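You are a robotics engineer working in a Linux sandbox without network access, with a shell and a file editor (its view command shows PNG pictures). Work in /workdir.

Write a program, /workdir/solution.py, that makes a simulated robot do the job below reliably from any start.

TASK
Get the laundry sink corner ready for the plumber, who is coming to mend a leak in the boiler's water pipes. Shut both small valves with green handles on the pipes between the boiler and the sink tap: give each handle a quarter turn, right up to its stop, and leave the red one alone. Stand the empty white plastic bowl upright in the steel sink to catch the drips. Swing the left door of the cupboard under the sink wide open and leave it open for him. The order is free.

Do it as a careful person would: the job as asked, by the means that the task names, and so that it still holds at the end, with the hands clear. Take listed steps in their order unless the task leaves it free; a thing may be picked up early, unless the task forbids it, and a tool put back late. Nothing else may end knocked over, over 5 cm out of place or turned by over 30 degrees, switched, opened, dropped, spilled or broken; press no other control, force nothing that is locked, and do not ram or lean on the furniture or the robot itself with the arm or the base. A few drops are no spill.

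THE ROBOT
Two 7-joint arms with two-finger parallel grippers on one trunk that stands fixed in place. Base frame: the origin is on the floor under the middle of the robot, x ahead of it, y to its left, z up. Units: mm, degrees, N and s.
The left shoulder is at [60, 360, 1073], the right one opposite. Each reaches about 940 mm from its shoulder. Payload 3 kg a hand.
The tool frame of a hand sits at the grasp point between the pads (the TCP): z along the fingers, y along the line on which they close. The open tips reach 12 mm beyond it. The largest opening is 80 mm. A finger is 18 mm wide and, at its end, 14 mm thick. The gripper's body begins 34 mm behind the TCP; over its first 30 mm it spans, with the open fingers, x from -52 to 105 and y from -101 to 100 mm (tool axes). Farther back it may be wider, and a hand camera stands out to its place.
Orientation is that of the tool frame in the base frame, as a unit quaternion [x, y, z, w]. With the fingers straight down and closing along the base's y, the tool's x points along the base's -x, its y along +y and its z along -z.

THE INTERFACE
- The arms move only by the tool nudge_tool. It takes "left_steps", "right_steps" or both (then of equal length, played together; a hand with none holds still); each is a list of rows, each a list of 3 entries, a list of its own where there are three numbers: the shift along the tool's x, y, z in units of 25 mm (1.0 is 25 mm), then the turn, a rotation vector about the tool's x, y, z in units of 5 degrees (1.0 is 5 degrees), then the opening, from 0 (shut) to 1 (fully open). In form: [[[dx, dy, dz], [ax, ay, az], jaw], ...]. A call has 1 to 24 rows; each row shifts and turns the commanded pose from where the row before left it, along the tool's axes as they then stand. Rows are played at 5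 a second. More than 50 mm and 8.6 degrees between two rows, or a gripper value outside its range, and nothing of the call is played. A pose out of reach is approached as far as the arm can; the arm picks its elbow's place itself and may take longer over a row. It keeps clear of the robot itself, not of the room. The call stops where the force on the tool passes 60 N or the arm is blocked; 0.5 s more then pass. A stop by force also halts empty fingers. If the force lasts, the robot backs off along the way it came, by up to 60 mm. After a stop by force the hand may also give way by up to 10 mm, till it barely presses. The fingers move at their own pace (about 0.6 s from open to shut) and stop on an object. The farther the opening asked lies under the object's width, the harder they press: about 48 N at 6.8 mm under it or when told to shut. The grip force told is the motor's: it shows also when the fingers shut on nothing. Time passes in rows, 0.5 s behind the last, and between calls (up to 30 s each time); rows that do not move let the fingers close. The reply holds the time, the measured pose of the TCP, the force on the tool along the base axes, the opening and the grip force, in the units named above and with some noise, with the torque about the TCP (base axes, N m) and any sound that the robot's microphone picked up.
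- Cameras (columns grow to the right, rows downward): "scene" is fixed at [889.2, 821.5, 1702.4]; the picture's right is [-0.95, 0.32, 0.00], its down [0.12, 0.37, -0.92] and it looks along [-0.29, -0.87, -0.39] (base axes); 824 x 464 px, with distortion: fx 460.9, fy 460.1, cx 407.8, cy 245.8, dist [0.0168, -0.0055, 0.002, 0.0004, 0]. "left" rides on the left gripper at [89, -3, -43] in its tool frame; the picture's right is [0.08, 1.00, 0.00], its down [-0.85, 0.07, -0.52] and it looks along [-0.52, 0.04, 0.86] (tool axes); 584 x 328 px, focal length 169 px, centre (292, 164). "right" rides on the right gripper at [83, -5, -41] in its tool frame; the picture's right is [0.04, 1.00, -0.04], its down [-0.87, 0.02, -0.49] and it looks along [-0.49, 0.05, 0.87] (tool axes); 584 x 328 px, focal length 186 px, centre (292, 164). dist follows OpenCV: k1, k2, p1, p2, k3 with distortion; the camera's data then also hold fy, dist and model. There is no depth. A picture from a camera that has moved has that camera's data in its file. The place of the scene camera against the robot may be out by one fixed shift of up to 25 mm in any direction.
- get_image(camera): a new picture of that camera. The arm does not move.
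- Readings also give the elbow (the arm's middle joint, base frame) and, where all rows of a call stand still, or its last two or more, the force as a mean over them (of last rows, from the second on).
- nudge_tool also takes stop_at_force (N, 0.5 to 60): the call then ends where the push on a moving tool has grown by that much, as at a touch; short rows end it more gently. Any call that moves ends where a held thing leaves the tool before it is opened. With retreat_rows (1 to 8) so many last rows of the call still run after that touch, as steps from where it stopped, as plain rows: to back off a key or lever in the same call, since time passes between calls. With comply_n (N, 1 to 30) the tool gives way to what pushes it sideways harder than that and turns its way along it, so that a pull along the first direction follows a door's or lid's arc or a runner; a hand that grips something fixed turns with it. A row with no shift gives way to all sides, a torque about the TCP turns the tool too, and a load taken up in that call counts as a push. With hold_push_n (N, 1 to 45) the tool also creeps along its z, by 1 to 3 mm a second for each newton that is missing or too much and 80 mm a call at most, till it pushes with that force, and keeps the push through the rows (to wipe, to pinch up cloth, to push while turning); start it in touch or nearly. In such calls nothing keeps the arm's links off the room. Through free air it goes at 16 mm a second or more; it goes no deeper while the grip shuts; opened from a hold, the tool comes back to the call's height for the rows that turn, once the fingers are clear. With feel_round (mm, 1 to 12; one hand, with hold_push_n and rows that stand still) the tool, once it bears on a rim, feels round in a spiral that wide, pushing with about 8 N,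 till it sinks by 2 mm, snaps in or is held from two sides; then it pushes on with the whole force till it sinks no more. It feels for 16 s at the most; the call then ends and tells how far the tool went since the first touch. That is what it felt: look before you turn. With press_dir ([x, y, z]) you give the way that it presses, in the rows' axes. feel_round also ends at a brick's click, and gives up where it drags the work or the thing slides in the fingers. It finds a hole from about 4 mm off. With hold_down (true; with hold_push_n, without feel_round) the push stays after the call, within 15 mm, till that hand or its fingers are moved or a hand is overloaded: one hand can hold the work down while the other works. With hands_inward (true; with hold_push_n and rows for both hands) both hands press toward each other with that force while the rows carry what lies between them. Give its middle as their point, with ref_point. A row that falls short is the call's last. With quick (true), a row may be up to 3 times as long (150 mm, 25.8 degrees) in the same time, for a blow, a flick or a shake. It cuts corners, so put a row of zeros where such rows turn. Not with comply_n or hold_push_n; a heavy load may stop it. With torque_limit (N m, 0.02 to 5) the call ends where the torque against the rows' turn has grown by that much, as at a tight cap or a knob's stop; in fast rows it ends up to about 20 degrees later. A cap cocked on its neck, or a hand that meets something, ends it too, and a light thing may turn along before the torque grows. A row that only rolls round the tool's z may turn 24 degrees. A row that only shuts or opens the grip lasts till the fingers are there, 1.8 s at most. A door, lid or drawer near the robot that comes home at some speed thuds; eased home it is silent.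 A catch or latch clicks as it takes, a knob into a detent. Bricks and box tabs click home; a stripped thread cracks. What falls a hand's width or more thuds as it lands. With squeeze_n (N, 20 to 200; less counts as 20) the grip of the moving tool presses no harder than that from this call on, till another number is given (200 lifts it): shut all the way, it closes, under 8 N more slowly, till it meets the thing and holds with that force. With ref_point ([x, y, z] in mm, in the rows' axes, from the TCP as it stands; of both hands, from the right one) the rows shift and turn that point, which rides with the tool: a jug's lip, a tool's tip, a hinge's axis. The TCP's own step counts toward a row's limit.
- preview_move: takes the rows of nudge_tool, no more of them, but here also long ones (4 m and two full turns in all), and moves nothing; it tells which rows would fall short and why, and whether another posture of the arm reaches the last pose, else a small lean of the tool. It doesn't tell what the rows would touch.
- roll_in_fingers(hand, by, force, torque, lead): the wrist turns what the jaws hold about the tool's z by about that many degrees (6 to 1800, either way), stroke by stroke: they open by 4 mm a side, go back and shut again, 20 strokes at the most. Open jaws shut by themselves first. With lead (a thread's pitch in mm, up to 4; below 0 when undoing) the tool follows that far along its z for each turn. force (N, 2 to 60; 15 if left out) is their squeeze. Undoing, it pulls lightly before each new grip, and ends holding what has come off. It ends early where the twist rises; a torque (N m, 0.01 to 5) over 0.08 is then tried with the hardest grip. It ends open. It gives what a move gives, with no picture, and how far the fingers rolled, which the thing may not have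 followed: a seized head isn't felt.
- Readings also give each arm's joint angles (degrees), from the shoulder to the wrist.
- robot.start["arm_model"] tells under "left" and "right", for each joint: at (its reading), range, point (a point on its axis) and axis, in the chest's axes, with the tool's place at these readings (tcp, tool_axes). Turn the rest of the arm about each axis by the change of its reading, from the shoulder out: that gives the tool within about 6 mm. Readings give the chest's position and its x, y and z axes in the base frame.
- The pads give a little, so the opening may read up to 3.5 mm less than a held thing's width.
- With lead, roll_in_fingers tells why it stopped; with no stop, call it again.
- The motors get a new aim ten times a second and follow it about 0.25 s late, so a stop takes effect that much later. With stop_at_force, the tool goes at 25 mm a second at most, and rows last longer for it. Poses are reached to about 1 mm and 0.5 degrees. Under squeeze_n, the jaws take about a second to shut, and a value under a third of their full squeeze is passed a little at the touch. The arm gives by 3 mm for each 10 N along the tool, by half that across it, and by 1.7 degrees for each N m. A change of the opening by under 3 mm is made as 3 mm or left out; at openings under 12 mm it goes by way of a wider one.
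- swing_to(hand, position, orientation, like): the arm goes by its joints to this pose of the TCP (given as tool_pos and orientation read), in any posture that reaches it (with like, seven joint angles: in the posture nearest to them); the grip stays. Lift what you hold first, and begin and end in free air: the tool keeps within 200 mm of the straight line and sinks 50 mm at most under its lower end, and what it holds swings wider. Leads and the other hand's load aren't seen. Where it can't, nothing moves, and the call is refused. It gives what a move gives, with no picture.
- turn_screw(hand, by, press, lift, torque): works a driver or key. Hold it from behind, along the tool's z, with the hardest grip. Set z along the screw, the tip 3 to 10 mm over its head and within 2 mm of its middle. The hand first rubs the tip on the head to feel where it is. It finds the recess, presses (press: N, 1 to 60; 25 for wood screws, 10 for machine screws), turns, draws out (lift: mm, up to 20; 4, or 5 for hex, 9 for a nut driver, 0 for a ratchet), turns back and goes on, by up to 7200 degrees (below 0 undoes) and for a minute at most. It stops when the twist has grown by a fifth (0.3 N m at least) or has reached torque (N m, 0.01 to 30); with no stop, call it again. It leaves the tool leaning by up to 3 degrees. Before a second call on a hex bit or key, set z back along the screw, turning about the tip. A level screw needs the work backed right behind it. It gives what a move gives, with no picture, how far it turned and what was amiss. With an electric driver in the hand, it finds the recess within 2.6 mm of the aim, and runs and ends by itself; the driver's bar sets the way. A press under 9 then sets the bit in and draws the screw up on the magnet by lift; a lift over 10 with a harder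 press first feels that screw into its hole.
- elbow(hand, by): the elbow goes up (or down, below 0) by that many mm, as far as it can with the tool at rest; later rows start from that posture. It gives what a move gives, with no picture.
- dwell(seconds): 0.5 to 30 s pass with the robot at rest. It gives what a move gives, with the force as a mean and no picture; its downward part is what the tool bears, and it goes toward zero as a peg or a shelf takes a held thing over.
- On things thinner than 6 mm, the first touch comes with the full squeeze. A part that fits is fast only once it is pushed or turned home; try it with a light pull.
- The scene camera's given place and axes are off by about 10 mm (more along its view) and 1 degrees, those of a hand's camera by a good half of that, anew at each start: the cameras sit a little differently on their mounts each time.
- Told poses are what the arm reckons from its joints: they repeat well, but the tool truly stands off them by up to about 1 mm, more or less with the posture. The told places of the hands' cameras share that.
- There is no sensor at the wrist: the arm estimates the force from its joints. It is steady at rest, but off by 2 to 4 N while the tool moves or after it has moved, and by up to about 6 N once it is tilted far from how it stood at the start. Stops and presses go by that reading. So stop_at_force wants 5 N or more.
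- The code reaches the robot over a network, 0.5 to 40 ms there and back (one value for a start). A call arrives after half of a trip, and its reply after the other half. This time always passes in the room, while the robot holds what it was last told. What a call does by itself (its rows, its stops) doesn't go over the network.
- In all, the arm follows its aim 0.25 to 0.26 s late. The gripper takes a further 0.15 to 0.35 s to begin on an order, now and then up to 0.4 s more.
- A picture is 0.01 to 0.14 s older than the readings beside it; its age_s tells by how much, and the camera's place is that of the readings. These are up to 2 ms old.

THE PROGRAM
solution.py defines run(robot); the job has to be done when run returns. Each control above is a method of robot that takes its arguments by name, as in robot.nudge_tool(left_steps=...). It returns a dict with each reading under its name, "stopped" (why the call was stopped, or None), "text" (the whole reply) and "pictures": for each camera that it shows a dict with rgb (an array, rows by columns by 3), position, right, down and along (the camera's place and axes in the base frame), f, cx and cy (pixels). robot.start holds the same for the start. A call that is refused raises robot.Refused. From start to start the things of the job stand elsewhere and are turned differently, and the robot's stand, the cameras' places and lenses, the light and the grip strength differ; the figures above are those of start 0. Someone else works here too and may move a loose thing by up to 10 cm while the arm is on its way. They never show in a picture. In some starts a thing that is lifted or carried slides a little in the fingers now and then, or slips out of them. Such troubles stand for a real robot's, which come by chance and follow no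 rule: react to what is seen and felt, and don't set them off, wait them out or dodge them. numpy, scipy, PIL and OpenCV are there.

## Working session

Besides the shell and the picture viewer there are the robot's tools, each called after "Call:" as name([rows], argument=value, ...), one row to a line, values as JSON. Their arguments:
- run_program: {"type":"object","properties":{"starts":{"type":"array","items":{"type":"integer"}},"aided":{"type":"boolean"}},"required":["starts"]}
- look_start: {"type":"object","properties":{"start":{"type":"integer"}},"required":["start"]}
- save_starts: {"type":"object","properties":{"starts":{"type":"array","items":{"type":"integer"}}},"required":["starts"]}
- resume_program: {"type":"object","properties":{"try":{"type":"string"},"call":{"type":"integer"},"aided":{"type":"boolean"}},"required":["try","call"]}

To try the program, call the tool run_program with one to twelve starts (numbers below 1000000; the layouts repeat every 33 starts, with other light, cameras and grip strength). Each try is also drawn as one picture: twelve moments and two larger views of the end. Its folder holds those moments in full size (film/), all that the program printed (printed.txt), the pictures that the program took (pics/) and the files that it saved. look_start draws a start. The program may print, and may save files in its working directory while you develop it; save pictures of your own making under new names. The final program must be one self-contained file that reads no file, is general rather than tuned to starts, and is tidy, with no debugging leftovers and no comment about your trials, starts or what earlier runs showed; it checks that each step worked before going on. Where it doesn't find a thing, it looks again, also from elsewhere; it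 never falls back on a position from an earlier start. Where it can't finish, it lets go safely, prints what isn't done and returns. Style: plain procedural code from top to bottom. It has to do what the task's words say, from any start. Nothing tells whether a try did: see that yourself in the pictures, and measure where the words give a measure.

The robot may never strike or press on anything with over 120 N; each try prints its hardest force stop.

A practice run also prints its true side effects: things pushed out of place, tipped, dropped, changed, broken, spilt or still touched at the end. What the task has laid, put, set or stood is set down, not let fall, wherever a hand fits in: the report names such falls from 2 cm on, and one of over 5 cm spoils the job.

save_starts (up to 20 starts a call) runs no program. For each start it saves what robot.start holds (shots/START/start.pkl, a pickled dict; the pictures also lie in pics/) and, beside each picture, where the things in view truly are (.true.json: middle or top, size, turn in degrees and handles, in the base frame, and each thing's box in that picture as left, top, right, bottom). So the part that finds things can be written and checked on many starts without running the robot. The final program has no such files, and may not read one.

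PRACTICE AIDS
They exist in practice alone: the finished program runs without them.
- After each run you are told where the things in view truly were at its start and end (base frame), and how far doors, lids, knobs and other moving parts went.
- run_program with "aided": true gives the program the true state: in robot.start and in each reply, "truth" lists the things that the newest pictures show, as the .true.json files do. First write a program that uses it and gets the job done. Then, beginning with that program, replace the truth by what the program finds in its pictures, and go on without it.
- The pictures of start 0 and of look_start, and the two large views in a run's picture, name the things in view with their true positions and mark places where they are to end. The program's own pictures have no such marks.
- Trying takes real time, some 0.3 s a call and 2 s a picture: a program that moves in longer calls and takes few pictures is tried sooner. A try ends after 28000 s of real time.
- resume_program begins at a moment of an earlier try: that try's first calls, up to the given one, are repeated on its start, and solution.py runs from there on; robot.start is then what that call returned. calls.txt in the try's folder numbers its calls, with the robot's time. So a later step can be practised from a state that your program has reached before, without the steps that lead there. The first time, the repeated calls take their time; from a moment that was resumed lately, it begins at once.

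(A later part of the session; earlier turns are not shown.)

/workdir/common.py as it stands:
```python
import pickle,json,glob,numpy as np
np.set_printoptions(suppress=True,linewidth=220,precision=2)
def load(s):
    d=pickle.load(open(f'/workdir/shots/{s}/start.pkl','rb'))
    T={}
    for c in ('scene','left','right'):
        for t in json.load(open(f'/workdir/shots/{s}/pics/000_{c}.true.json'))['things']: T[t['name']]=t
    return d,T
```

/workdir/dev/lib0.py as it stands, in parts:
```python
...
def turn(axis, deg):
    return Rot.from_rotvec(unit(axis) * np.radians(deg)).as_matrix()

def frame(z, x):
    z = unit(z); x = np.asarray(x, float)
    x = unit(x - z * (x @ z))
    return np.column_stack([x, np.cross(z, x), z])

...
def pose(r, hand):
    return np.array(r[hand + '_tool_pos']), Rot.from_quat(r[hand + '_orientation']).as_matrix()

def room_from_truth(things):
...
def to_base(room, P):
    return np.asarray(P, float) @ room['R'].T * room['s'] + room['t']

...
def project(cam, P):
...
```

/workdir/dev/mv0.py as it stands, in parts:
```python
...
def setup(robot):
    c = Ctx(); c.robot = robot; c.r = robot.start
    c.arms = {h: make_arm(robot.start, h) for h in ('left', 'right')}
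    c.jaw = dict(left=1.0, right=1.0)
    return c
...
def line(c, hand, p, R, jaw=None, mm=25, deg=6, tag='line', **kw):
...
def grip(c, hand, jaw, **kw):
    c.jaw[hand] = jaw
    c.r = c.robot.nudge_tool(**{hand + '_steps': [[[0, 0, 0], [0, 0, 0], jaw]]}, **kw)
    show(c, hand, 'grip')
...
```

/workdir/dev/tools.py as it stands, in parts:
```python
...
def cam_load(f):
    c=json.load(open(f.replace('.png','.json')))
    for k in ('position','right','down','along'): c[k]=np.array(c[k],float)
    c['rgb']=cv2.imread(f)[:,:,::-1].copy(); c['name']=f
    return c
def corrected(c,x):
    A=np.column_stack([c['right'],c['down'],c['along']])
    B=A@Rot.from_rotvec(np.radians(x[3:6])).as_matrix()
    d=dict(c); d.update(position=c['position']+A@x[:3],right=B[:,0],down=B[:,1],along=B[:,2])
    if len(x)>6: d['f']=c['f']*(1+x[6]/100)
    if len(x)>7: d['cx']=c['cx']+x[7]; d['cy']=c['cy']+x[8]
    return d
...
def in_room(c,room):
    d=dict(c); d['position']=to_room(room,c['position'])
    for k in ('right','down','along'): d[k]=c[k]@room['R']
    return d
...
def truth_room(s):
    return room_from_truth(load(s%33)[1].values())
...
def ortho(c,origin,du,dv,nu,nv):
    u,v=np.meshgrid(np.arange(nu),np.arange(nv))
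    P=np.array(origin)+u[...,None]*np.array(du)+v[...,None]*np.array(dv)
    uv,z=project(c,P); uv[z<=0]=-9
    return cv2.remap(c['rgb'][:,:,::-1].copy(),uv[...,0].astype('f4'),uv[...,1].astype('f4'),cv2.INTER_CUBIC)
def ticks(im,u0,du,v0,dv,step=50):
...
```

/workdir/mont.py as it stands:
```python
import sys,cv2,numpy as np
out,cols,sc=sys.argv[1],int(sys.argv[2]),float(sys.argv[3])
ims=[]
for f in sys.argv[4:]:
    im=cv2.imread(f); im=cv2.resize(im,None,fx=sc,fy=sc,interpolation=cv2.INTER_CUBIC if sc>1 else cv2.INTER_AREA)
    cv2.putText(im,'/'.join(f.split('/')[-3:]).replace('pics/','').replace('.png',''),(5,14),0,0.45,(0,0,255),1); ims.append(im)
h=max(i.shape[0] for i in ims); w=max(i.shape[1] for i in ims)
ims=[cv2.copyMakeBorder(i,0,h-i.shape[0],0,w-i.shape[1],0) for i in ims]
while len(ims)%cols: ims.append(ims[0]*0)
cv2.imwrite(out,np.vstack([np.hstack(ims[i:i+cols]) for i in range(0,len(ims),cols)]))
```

View /workdir/pics/a.png

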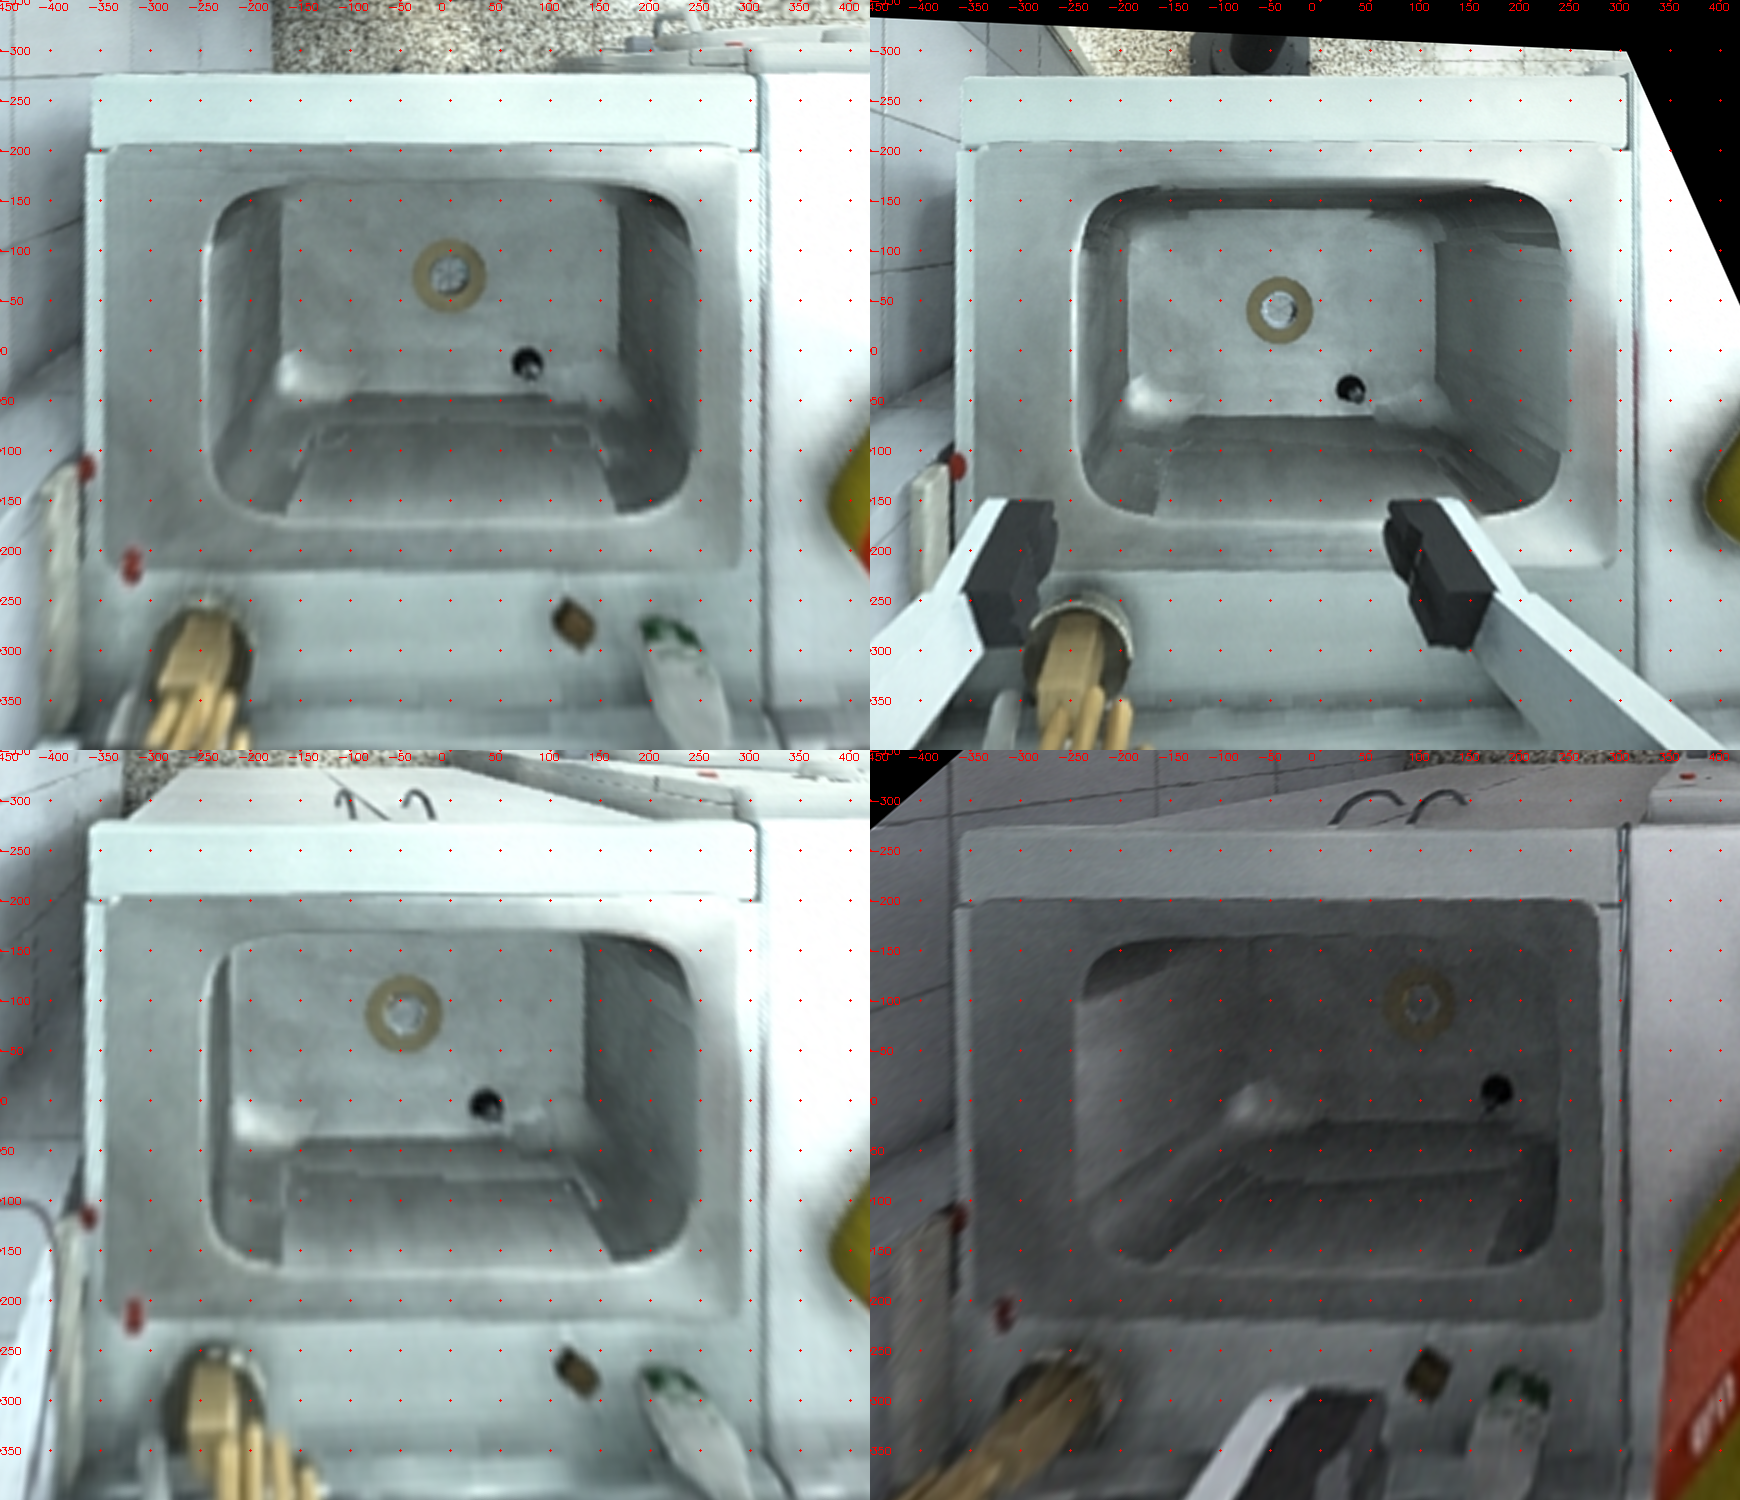

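```bash
cd /workdir; cat >> dev/tools.py <<'E'
def in_tool(c,r,hand):
    p,R=pose(r,hand); d=dict(c); d['position']=(c['position']-p)@R
    for k in ('right','down','along'): d[k]=np.array(c[k])@R
    return d
E
cat > /tmp/t.py <<'E'
import sys; sys.path[:0]=['/workdir/dev']
from tools import *
ims=[]
d,T=load(5)
c=in_tool(corrected(d['pictures']['right'],np.array([-5.48,-1.32,0.6,-0.21,0.37,-0.21])),d,'right')
ims.append(ticks(ortho(c,[9,-70,22],[0,1/6,0],[0,0,-1/6],840,260),-70,1/6,22,-1/6,10))
for f in sorted(glob.glob('runs/008_start5/pics/*_right.png'))[1:4]:
    c['rgb']=cam_load(f)['rgb']; ims.append(ticks(ortho(c,[9,-70,22],[0,1/6,0],[0,0,-1/6],840,260),-70,1/6,22,-1/6,10))
for s,h in ((0,'right'),(2,'right'),(5,'left'),(9,'right'),(10,'right'),(18,'right'),(26,'right'),(3,'left')):
    d,T=load(s)
    c=in_tool(d['pictures'][h],d,h)
    ims.append(ticks(ortho(c,[9,-70,22],[0,1/6,0],[0,0,-1/6],840,260),-70,1/6,22,-1/6,10))
cv2.imwrite('pics/a.png',np.vstack([np.hstack(ims[i:i+2]) for i in range(0,12,2)]))
A=[]
for s in range(40):
    d,T=load(s)
    for h in ('left','right'):
        c=in_tool(d['pictures'][h],d,h); A.append(np.r_[c['position'],c['along'],c['f']])
print(np.min(A,0),np.max(A,0),np.mean(A,0),np.std(A,0),sep='\n')
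E
python3 /tmp/t.py
```

```text
[ 82.    -6.35 -48.    -0.63  -0.07   0.77 151.7 ]
[ 94.2    7.3  -38.9   -0.49   0.07   0.87 189.7 ]
[ 87.53   0.56 -42.97  -0.56  -0.01   0.83 169.97]
[ 2.88  3.95  2.23  0.04  0.04  0.03 11.87]
```

View /workdir/pics/a.png

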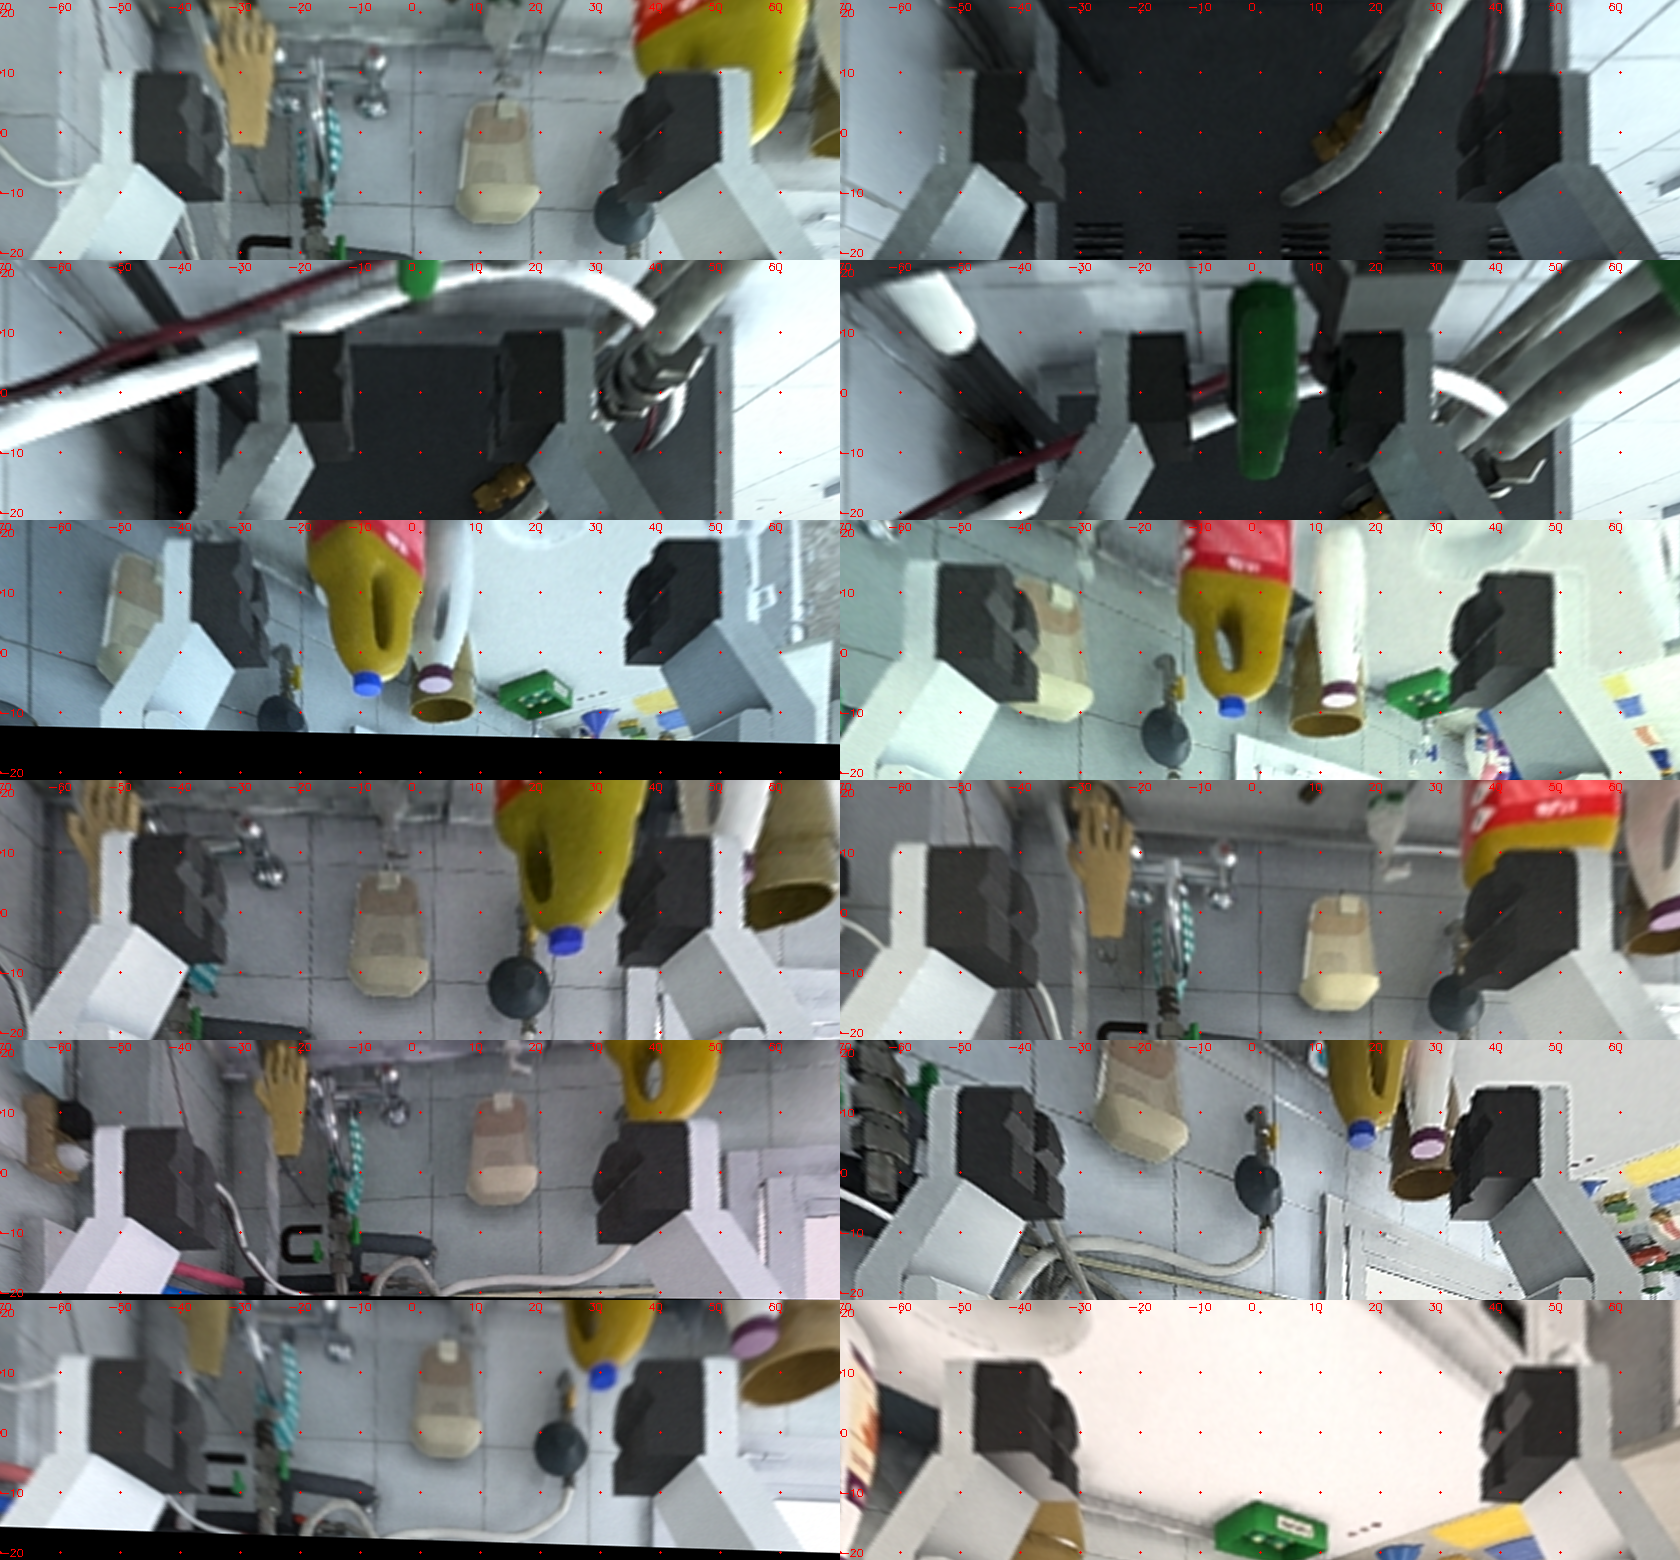

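```bash
cd /workdir; cat > dev/ex3.py <<'E'
def run(robot):
    c = setup(robot); room = room_from_truth(robot.start['truth'])
    def tr(f, *a):
        try: f(*a)
        except Exception as e: print('fail', e)
    tr(joints, c, 'right', [-4, -35, -1, 86, -13, 109, 20], 40)
    for q in ([-4, -42, -1, 100, -13, 100, 20], [-4, -48, -1, 110, -13, 90, 20], [-4, -55, -1, 122, -13, 80, 20], [-9, -53, -8, 122, -30, 71, 32]):
        tr(joints, c, 'right', q, 200)
    tr(joints, c, 'right', [-30, -30, 0, 120, 0, 90, -30], 40)
    h = 'left'
    def P(p, z, x): return to_base(room, p), room['R'] @ frame(z, x)
    tr(swings, c, h, *P([-450, 250, 1100], [0.5, 0, -1], [-1, 0, 0]), 50)
    robot.get_image(camera='left')
    line(c, h, *P([-350, 60, 800], [0.75, 0, -1], [-1, 0, 0]))
    robot.get_image(camera='left'); robot.get_image(camera='scene')
    line(c, h, *P([-313, 22, 760], [0.75, 0, -1], [-1, 0, 0]), jaw=0.45)
    robot.get_image(camera='left'); robot.get_image(camera='scene'); robot.get_image(camera='right')
    line(c, h, *P([-283, 22, 730], [0.75, 0, -1], [-1, 0, 0]), stop_at_force=10)
    grip(c, h, 0)
    robot.get_image(camera='left'); robot.get_image(camera='scene')
    H = to_base(room, [-254.7, 303.1, 0]); a, A = pose(c.r, h)
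    for d in (0.5, 1, 2, 4, 8, 16, 25, 35):
        Z = turn([0, 0, -1], d)
        line(c, h, H + Z @ (a - H), Z @ A, mm=10, tag='door %s' % d)
    robot.get_image(camera='left'); robot.get_image(camera='scene'); robot.get_image(camera='right')
    grip(c, h, 0.45)
    a, A = pose(c.r, h)
    line(c, h, a - 60 * A[:, 2], A)
    line(c, h, a - 60 * A[:, 2] + [0, 0, 250], A)
    robot.get_image(camera='left'); robot.get_image(camera='scene'); robot.get_image(camera='right')
    tr(swing, c, h, *P([-200, 400, 1000], [0, 0, -1], [-1, 0, 0]))
    tr(swing, c, h, *P([-200, 400, 925], [0, 0, -1], [-1, 0, 0]))
    tr(swing, c, h, *P([-200, 400, 902], [0, 0, -1], [-1, 0, 0]))
E
cat dev/lib0.py dev/mv0.py dev/ex3.py > solution.py
```

```text
(no output)
```

Call:
run_program(starts=[0], aided=true)

```text
start 0: the program ran to its end; ended at 35 s after 38 calls; force stops 0; side effects: the machine was left at fault (overflow boiler); picture: runs/010_start0/film.png
truly, at the start (base frame, mm): green filling valve middle [579.0, -808.0, 1411.0], turned to 90.0 degrees (shut 0.0, open 90.0); boiler cold inlet valve middle [521.0, -843.0, 1448.0], turned to 90.0 degrees (shut 0.0, open 90.0); white plastic bowl middle [872.0, -87.0, 973.0], turned 85.0 degrees; sink top [494.0, -632.0, 769.0], turned 133.0 degrees; left laundry sink door middle [427.0, -344.0, 506.0], turned to 0.0 degrees (shut 0.0, open 105.0)
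truly, at the end (base frame, mm): green filling valve middle [579.0, -808.0, 1411.0], turned to 90.0 degrees (shut 0.0, open 90.0); boiler cold inlet valve middle [521.0, -843.0, 1448.0], turned to 90.0 degrees (shut 0.0, open 90.0); white plastic bowl middle [872.0, -87.0, 973.0], turned 85.0 degrees; sink top [494.0, -632.0, 769.0], turned 133.0 degrees; left laundry sink door middle [378.0, -253.0, 506.0], turned to 35.1 degrees (shut 0.0, open 105.0); swan neck spout middle [585.0, -855.0, 1232.0], turned to 0.0 degrees (shut -40.0, open 40.0); boiler cord middle [310.0, -925.0, 1364.0]; washing machine start button middle [552.0, -133.0, 804.0], slid to -0.0 (shut 0.0, open 3.0); rubber glove middle [500.0, -926.0, 1162.0], turned -137.0 degrees; checked dish cloth middle [621.0, -905.0, 1246.0], its own corners [[663.0, -932.0, 1162.0], [607.0, -870.0, 1164.0], [585.0, -885.0, 1201.0], [631.0, -955.0, 1198.0]], 21% lying open; hot tap middle [673.0, -831.0, 1082.0], turned to 0.0 degrees (shut 0.0, open 80.0)
truly, parts that move: green filling valve turns from 0 (shut) to 90 (open) degrees: 90 at the start, 90 to 90 on the way, 90 at the end; boiler cold inlet valve turns from 0 (shut) to 90 (open) degrees: 90 at the start, 90 to 90 on the way, 90 at the end; left laundry sink door turns from 0 (shut) to 105 (open) degrees: 0 at the start, 0 to 35.1 on the way, 35.1 at the end; heating flow valve turns from 0 (shut) to 90 (open) degrees: 90 at the start, 90 to 90 on the way, 90 at the end; swan neck spout turns from -40 (shut) to 40 (open) degrees: 0 at the start, 0 to 0 on the way, 0 at the end; hot tap turns from 0 (shut) to 80 (open) degrees: 0 at the start, 0 to 0 on the way, 0 at the end; washing machine program dial turns from 0 (shut) to 315 (open) degrees: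 0 at the start, 0 to 0 on the way, 0 at the end; washing machine start button slides from 0 (shut) to 3 (open) mm: -0 at the start, -0 to -0 on the way, -0 at the end
-30   0 120   0  90 -30] [90.0, 90.0, 0.0]
swing [ 15 -10  13 110   2  66   4] t 10.2  [-0.2  0.   0.2] [-0.2  0.4  0.1] F [-0.5, 1.1, 0.3] Tz -0.04 gap 80.1 q [ 14 -10  14 110   2  66   4] [90.0, 90.0, 0.0]
swing [ 29 -14  27 130   3  37   8] t 11.6  [-0.2 -0.5  0.7] [-0.3 -0.1 -0.1] F [-0.1, 0.6, -1.5] Tz -0.12 gap 80.1 q [ 27 -15  29 130   4  37   8] [90.0, 90.0, 0.0]
line t 15.3  [-0.8  0.  -0.3] [0.2 0.2 0.2] F [0.1, 0.8, -0.9] Tz -0.21 gap 80.1 q [ 55  43  16 100 -86  20  94] [90.0, 90.0, 0.0]
line t 16.9  [-0.7  0.1  0.7] [ 0.1 -0.1 -0.2] F [-0.5, 0.3, -1.0] Tz -0.11 gap 35.7 q [ 58  55  17  85 -82  24  90] [90.0, 90.0, 0.0]
line t 19.3  [ 0.1 -0.1  0.2] [ 0.1 -0.1 -0.2] F [-0.8, 0.5, -0.8] Tz -0.16 gap 35.7 q [ 58  64  17  74 -79  24  84] [90.0, 90.0, 0.0]
grip t 20.4    F [-0.7, 1.0, -0.3] Tz 0.05 gap 10.5 q [ 58  64  17  74 -79  24  84] [90.0, 90.0, 0.0]
door 0.5 t 21.1  [ 1.3 -2.   0. ] [-0.2 -0.  -0.2] F [2.1, -4.8, -0.6] Tz -0.13 gap 10.5 q [ 58  64  17  74 -79  24  84] [90.0, 90.0, 0.0]
door 1 t 21.8  [ 2.7 -3.6  0. ] [-0.2 -0.1 -0.2] F [8.2, -20.0, -2.1] Tz -0.15 gap 10.5 q [ 58  64  17  74 -80  23  84] [90.0, 90.0, 0.1]
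door 2 t 22.5  [-3.6  5.6  0.1] [ 0.6 -0.2  0.9] F [-0.7, -0.1, -0.3] Tz 0.17 gap 10.8 q [ 58  61  16  78 -83  21  87] [90.0, 90.0, 3.3]
door 4 t 23.2  [ 0.4 -0.5  0.1] [-0.4  0.  -0.4] F [1.6, -0.9, -1.0] Tz -0.04 gap 10.5 q [ 58  61  16  79 -83  20  87] [90.0, 90.0, 3.9]
door 8 t 24.4  [-0.2  0.5  0. ] [-0.2  0.2 -0.1] F [1.9, 2.5, -0.3] Tz -0.23 gap 10.8 q [ 58  58  14  84 -88  16  89] [90.0, 90.0, 8.1]
door 16 t 25.7  [  6.4 -14.8   0.2] [-1.8  0.2 -2.4] F [0.6, 0.1, -1.1] Tz 0.11 gap 10.8 q [ 58  55  13  89 -95  11  93] [90.0, 90.0, 12.8]
door 25 t 26.4  [ 19.7 -59.1   0.2] [-7.2  0.2 -9.6] F [0.3, 0.8, -1.2] Tz -0.16 gap 10.8 q [ 58  55  13  89 -95  11  93] [90.0, 90.0, 12.8]
door 35 t 30.4  [0.2 0.2 0.7] [ 0.4 -0.4  0.5] F [-2.0, -0.9, 0.4] Tz 0.33 gap 10.5 q [ 84  49 -23 120 -42 -33  37] [90.0, 90.0, 35.0]
grip t 31.4    F [-0.7, 1.7, -0.4] Tz -0.07 gap 35.7 q [ 84  49 -22 120 -43 -33  37] [90.0, 90.0, 35.1]
line t 32.5  [-0.7 -0.7 -0.3] [ 0.1 -0.   0.2] F [-1.8, 1.0, -0.1] Tz -0.04 gap 35.7 q [ 82  37 -20 131 -41 -32  30] [90.0, 90.0, 35.1]
line t 35.4  [ 0.8 -1.1  0.6] [-0.   0.2  0. ] F [-0.4, 0.4, -0.4] Tz -0.04 gap 35.7 q [-26  23  94 135 -46  14  20] [90.0, 90.0, 35.1]
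fail attempt to get argmin of an empty sequence
fail attempt to get argmin of an empty sequence
fail attempt to get argmin of an empty sequence
```

```bash
cd /workdir; head -8 runs/010_start0/printed.txt | sed 's/F \[.*gap//' ; P=runs/010_start0/pics; ls $P | grep png | tr '\n' ' '; python3 mont.py pics/a.png 3 1 $(ls $P/*_left.png | sed -n 3,7p) $(ls $P/*_right.png | sed -n 2,4p); python3 - <<'E'
import cv2,glob,numpy as np
a=cv2.imread('/workdir/pics/a.png')
f=sorted(glob.glob('/workdir/runs/010_start0/pics/*_scene.png'))
im=cv2.imread(f[4])[250:464,330:710]; im=cv2.resize(im,(584,328)); a[656:,1168:]=im
cv2.imwrite('/workdir/pics/a.png',a)
E
```

```text
swing [ -4 -35  -1  86 -13 109  20] t 1.7  [-0.3 -0.2 -0.3] [ 0.2 -0.1  0.1]  80.1 q [ -5 -35  -1  86 -13 109  20] [90.0, 90.0, 0.0]
swing [ -4 -42  -1 100 -13 100  20] t 2.8  [0.2 0.2 0.2] [-0.1  0.1  0. ]  80.1 q [ -4 -42  -1 100 -13 100  20] [90.0, 90.0, 0.0]
swing [ -4 -48  -1 110 -13  90  20] t 3.8  [ 0.  -0.4  0.1] [0.3 0.1 0. ]  80.1 q [ -4 -48  -1 110 -13  90  20] [90.0, 90.0, 0.0]
swing [ -4 -55  -1 122 -13  80  20] t 4.8  [0.2 0.2 0.5] [ 0.   0.2 -0.2]  80.1 q [ -3 -55  -1 122 -14  80  20] [90.0, 90.0, 0.0]
swing [ -9 -53  -8 122 -30  71  32] t 5.9  [-0.4 -0.2 -0. ] [-0.3 -0.1 -0. ]  80.1 q [-10 -53  -8 122 -29  70  31] [90.0, 90.0, 0.0]
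swing [-20 -42  -4 121 -14  80   1] t 7.3  [0.2 0.1 0.4] [ 0.2 -0.2 -0.1]  80.1 q [-20 -42  -4 121 -15  80   1] [90.0, 90.0, 0.0]
swing [-30 -30   0 120   0  90 -30] t 8.8  [ 0.1  0.2 -0.1] [ 0.1 -0.2  0. ]  80.1 q [-30 -30   0 120   0  90 -30] [90.0, 90.0, 0.0]
swing [ 15 -10  13 110   2  66   4] t 10.2  [-0.2  0.   0.2] [-0.2  0.4  0.1]  80.1 q [ 14 -10  14 110   2  66   4] [90.0, 90.0, 0.0]
000_left.png 000_right.png 000_scene.png 012_left.png 014_left.png 015_scene.png 017_left.png 018_scene.png 019_right.png 022_left.png 023_scene.png 033_left.png 034_scene.png 035_right.png 039_left.png 040_scene.png 041_right.png 
```

View /workdir/pics/a.png

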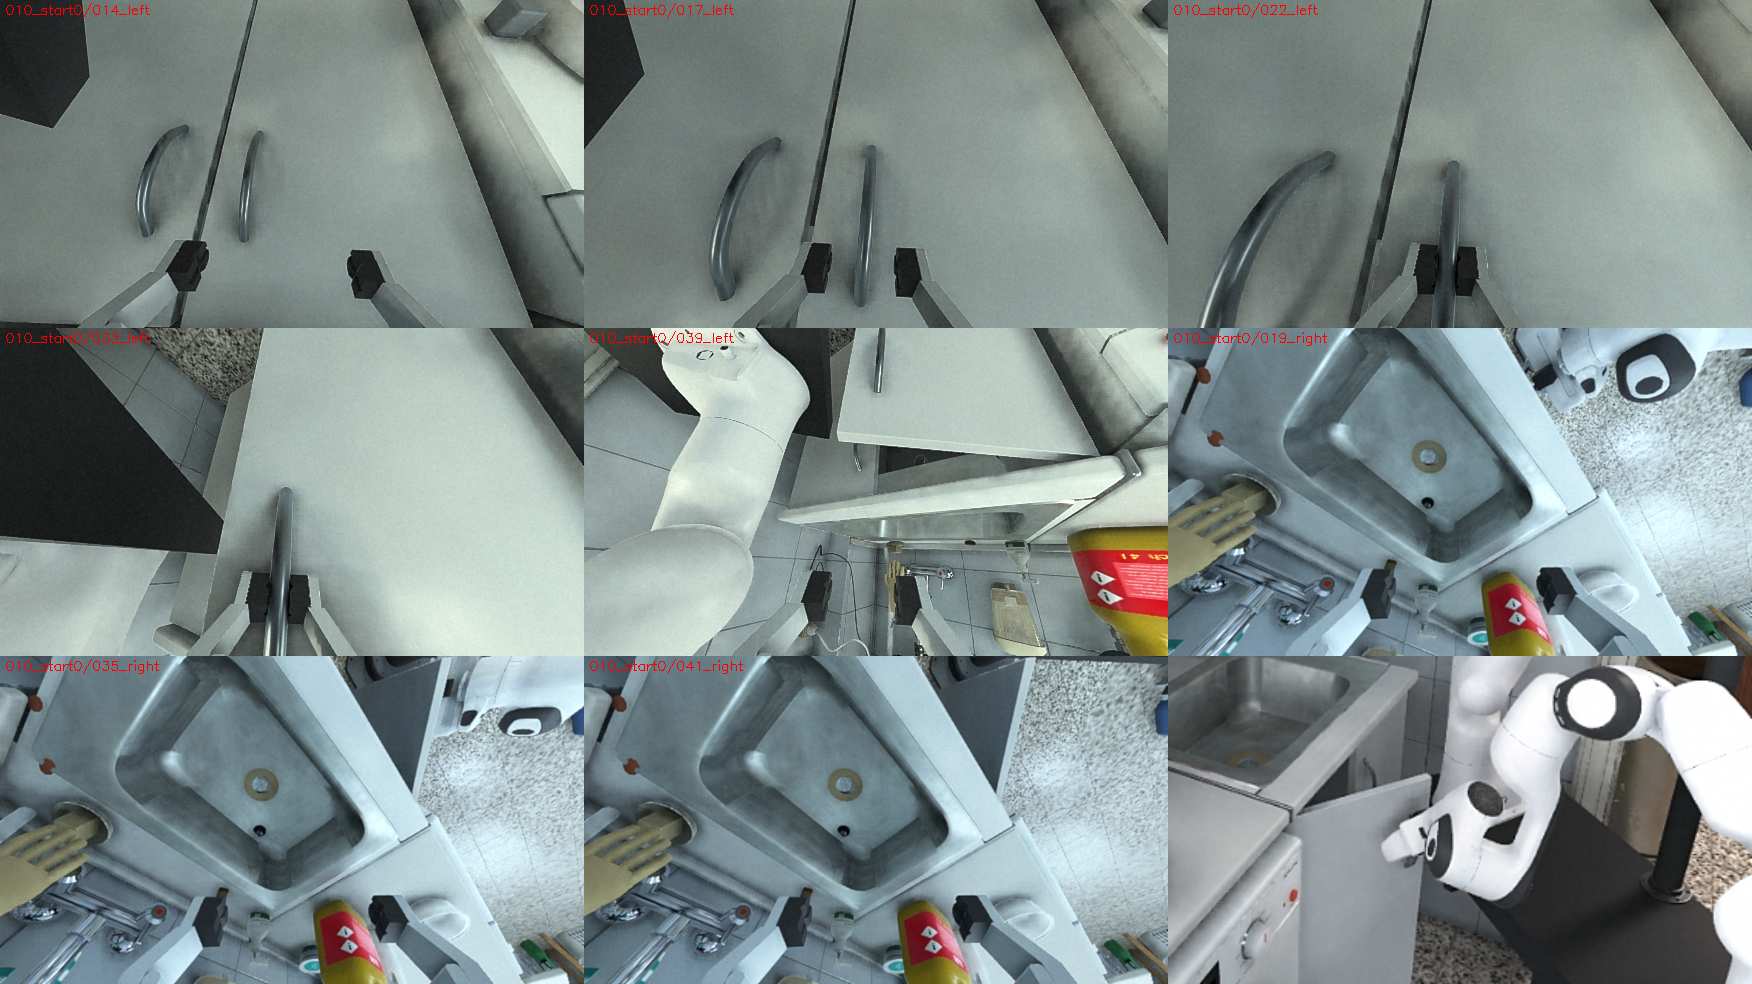

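```bash
cd /workdir; cat > /tmp/t.py <<'E'
import sys; sys.path[:0]=['/workdir/dev']
from tools import *
best={0:[],1:[]}
caps={'blue':[],'purple':[]}
for s in range(40):
    d,T=load(s); room=truth_room(s)
    for h in ('left','right'):
        c=in_tool(d['pictures']['scene'],d,h); v=c['position']-[0,0,-80]; n=np.linalg.norm(v)
        uv,z=project(c,np.array([[0,0,0],[0,0,-200.]]))
        if (z>0).all() and (uv>10).all() and (uv<[814,454]).all():
            for ax in (0,1): best[ax].append((abs(v[ax])/n,s,h,round(n)))
    if s<33:
        c=in_room(d['pictures']['scene'],room)
        for n,z,f in (('blue',1285,lambda i:i[...,0]-np.maximum(i[...,1],i[...,2])),('purple',1175,lambda i:np.minimum(i[...,0],i[...,2])-i[...,1]-.3*abs(i[...,0]-i[...,2]))):
            m=cv2.GaussianBlur(f(ortho(c,[-200,330,z],[0,4,0],[4,0,0],140,130).astype('f4')),(0,0),4)
            i,j=np.unravel_index(m.argmax(),m.shape); caps[n].append((-200+4*int(i),330+4*int(j)))
print(caps)
ims=[]
for ax in (1,0):
    for v,s,h,n in sorted(best[ax])[::-1][:3]:
        d,T=load(s); c=in_tool(d['pictures']['scene'],d,h)
        o=np.array([0,0,-320.]);o[1-ax]=-170;du=np.zeros(3);du[1-ax]=2/3
        ims.append(ticks(ortho(c,o,du,[0,0,2/3],510,520),-170,2/3,-320,2/3,50)); print(ax,v,s,h,c['position'])
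cv2.imwrite('pics/a.png',np.vstack([np.hstack(ims[:3]),np.hstack(ims[3:])]))
E
python3 /tmp/t.py
```

```text
{'blue': [(-24, 542), (200, 422), (68, 430), (140, 470), (32, 510), (60, 494), (48, 510), (52, 482), (116, 538), (88, 442), (72, 390), (96, 510), (36, 526), (56, 434), (44, 486), (56, 762), (84, 478), (32, 522), (64, 518), (24, 478), (56, 386), (128, 462), (32, 490), (-8, 538), (88, 418), (40, 510), (4, 330), (84, 470), (24, 482), (108, 458), (16, 554), (176, 418), (60, 474)], 'purple': [(80, 614), (112, 658), (100, 614), (116, 622), (88, 662), (60, 654), (108, 638), (68, 642), (72, 646), (80, 634), (-52, 702), (96, 614), (80, 618), (40, 622), (100, 614), (84, 686), (72, 682), (56, 666), (116, 698), (44, 654), (-172, 794), (100, 618), (52, 694), (96, 686), (144, 614), (72, 610), (24, 570), (72, 662), (32, 618), (52, 646), (64, 642), (88, 586), (68, 650)]}
1 0.9828361955019649 25 right [ 170.   1222.93 -234.25]
1 0.9820165766158294 12 right [ 207.6 1164.1 -163.6]
1 0.9733767179794193 12 left [ 197.88  911.9  -163.4 ]
0 0.712621268296406 15 right [ 502.44 -341.11 -438.21]
0 0.707777891903122 32 left [-519.5  278.3 -517.5]
0 0.7031799089004361 35 right [-1228.01  1144.66  -561.2 ]
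```

View /workdir/pics/a.png

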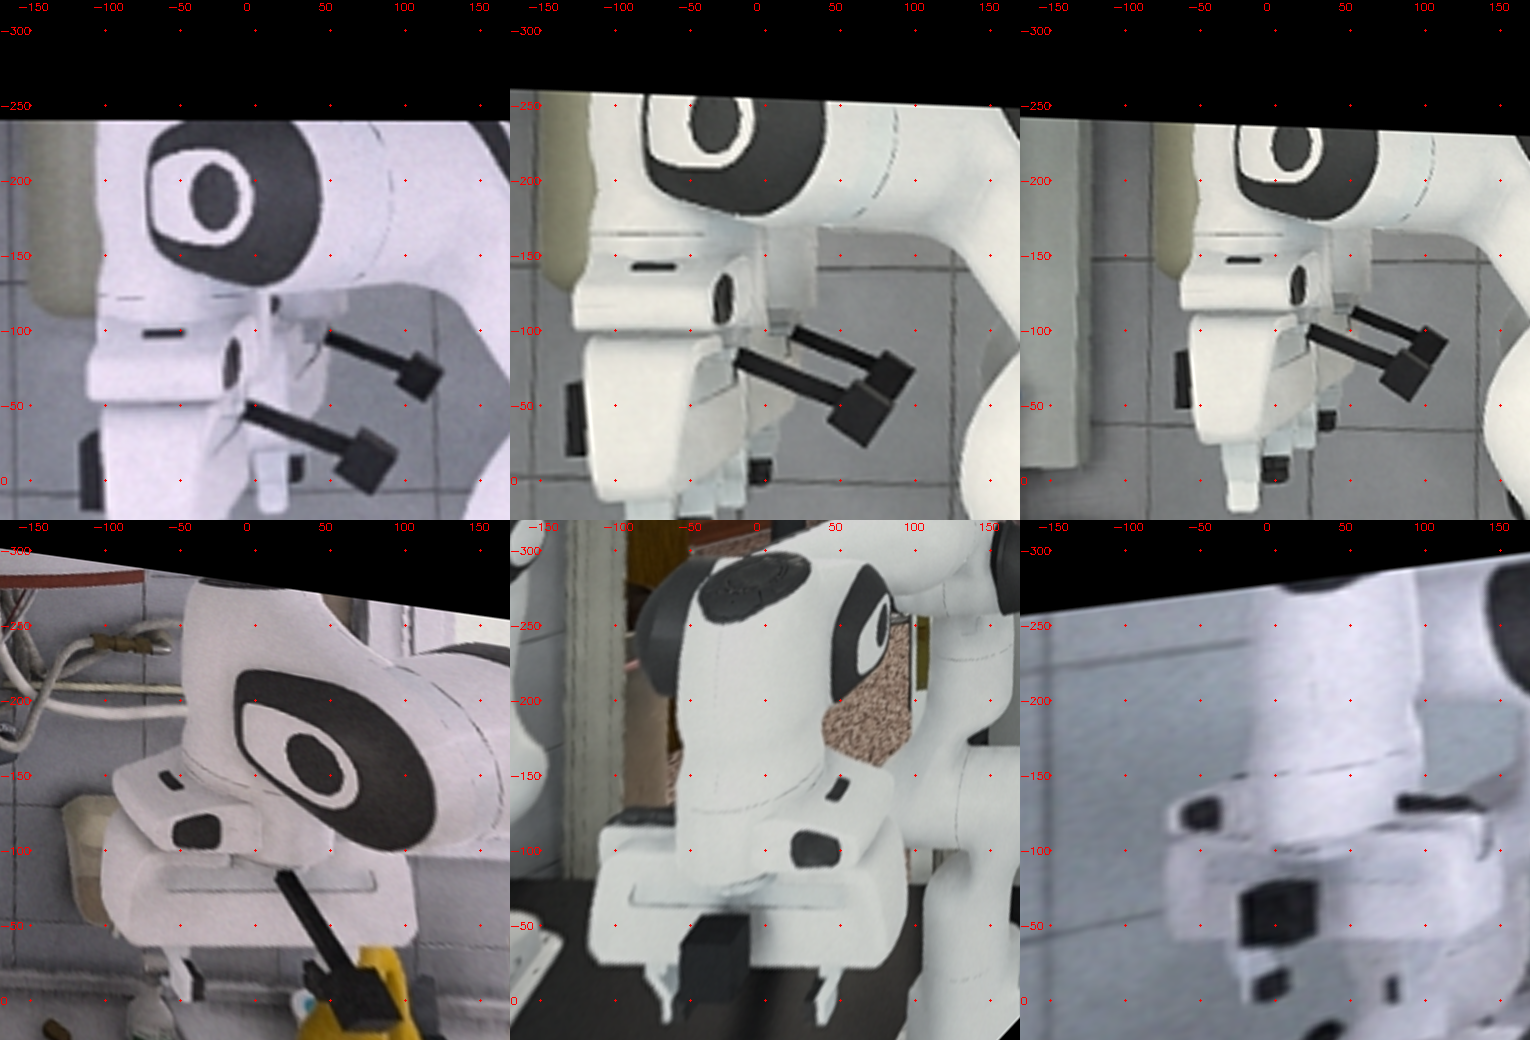

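Call:
save_starts(starts=[40,41,42,43,44,45,46,47,48,49,50,51,53,56,58,59,60,62,64,65])

```text
shots/40: start.pkl, pics/000_scene.true.json, pics/000_right.true.json, pics/000_left.true.json
shots/41: start.pkl, pics/000_scene.true.json, pics/000_right.true.json, pics/000_left.true.json
shots/42: start.pkl, pics/000_scene.true.json, pics/000_right.true.json, pics/000_left.true.json
shots/43: start.pkl, pics/000_scene.true.json, pics/000_right.true.json, pics/000_left.true.json
shots/44: start.pkl, pics/000_scene.true.json, pics/000_right.true.json, pics/000_left.true.json
shots/45: start.pkl, pics/000_scene.true.json, pics/000_right.true.json, pics/000_left.true.json
shots/46: start.pkl, pics/000_scene.true.json, pics/000_right.true.json, pics/000_left.true.json
shots/47: start.pkl, pics/000_scene.true.json, pics/000_right.true.json, pics/000_left.true.json
shots/48: start.pkl, pics/000_scene.true.json, pics/000_right.true.json, pics/000_left.true.json
shots/49: start.pkl, pics/000_scene.true.json, pics/000_right.true.json, pics/000_left.true.json
shots/50: start.pkl, pics/000_scene.true.json, pics/000_right.true.json, pics/000_left.true.json
shots/51: start.pkl, pics/000_scene.true.json, pics/000_right.true.json, pics/000_left.true.json
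shots/53: start.pkl, pics/000_scene.true.json, pics/000_right.true.json, pics/000_left.true.json
shots/56: start.pkl, pics/000_scene.true.json, pics/000_right.true.json, pics/000_left.true.json
shots/58: start.pkl, pics/000_scene.true.json, pics/000_right.true.json, pics/000_left.true.json
shots/59: start.pkl, pics/000_scene.true.json, pics/000_right.true.json, pics/000_left.true.json
shots/60: start.pkl, pics/000_scene.true.json, pics/000_right.true.json, pics/000_left.true.json
shots/62: start.pkl, pics/000_scene.true.json, pics/000_right.true.json, pics/000_left.true.json
shots/64: start.pkl, pics/000_scene.true.json, pics/000_right.true.json, pics/000_left.true.json
shots/65: start.pkl, pics/000_scene.true.json, pics/000_right.true.json, pics/000_left.true.json
```

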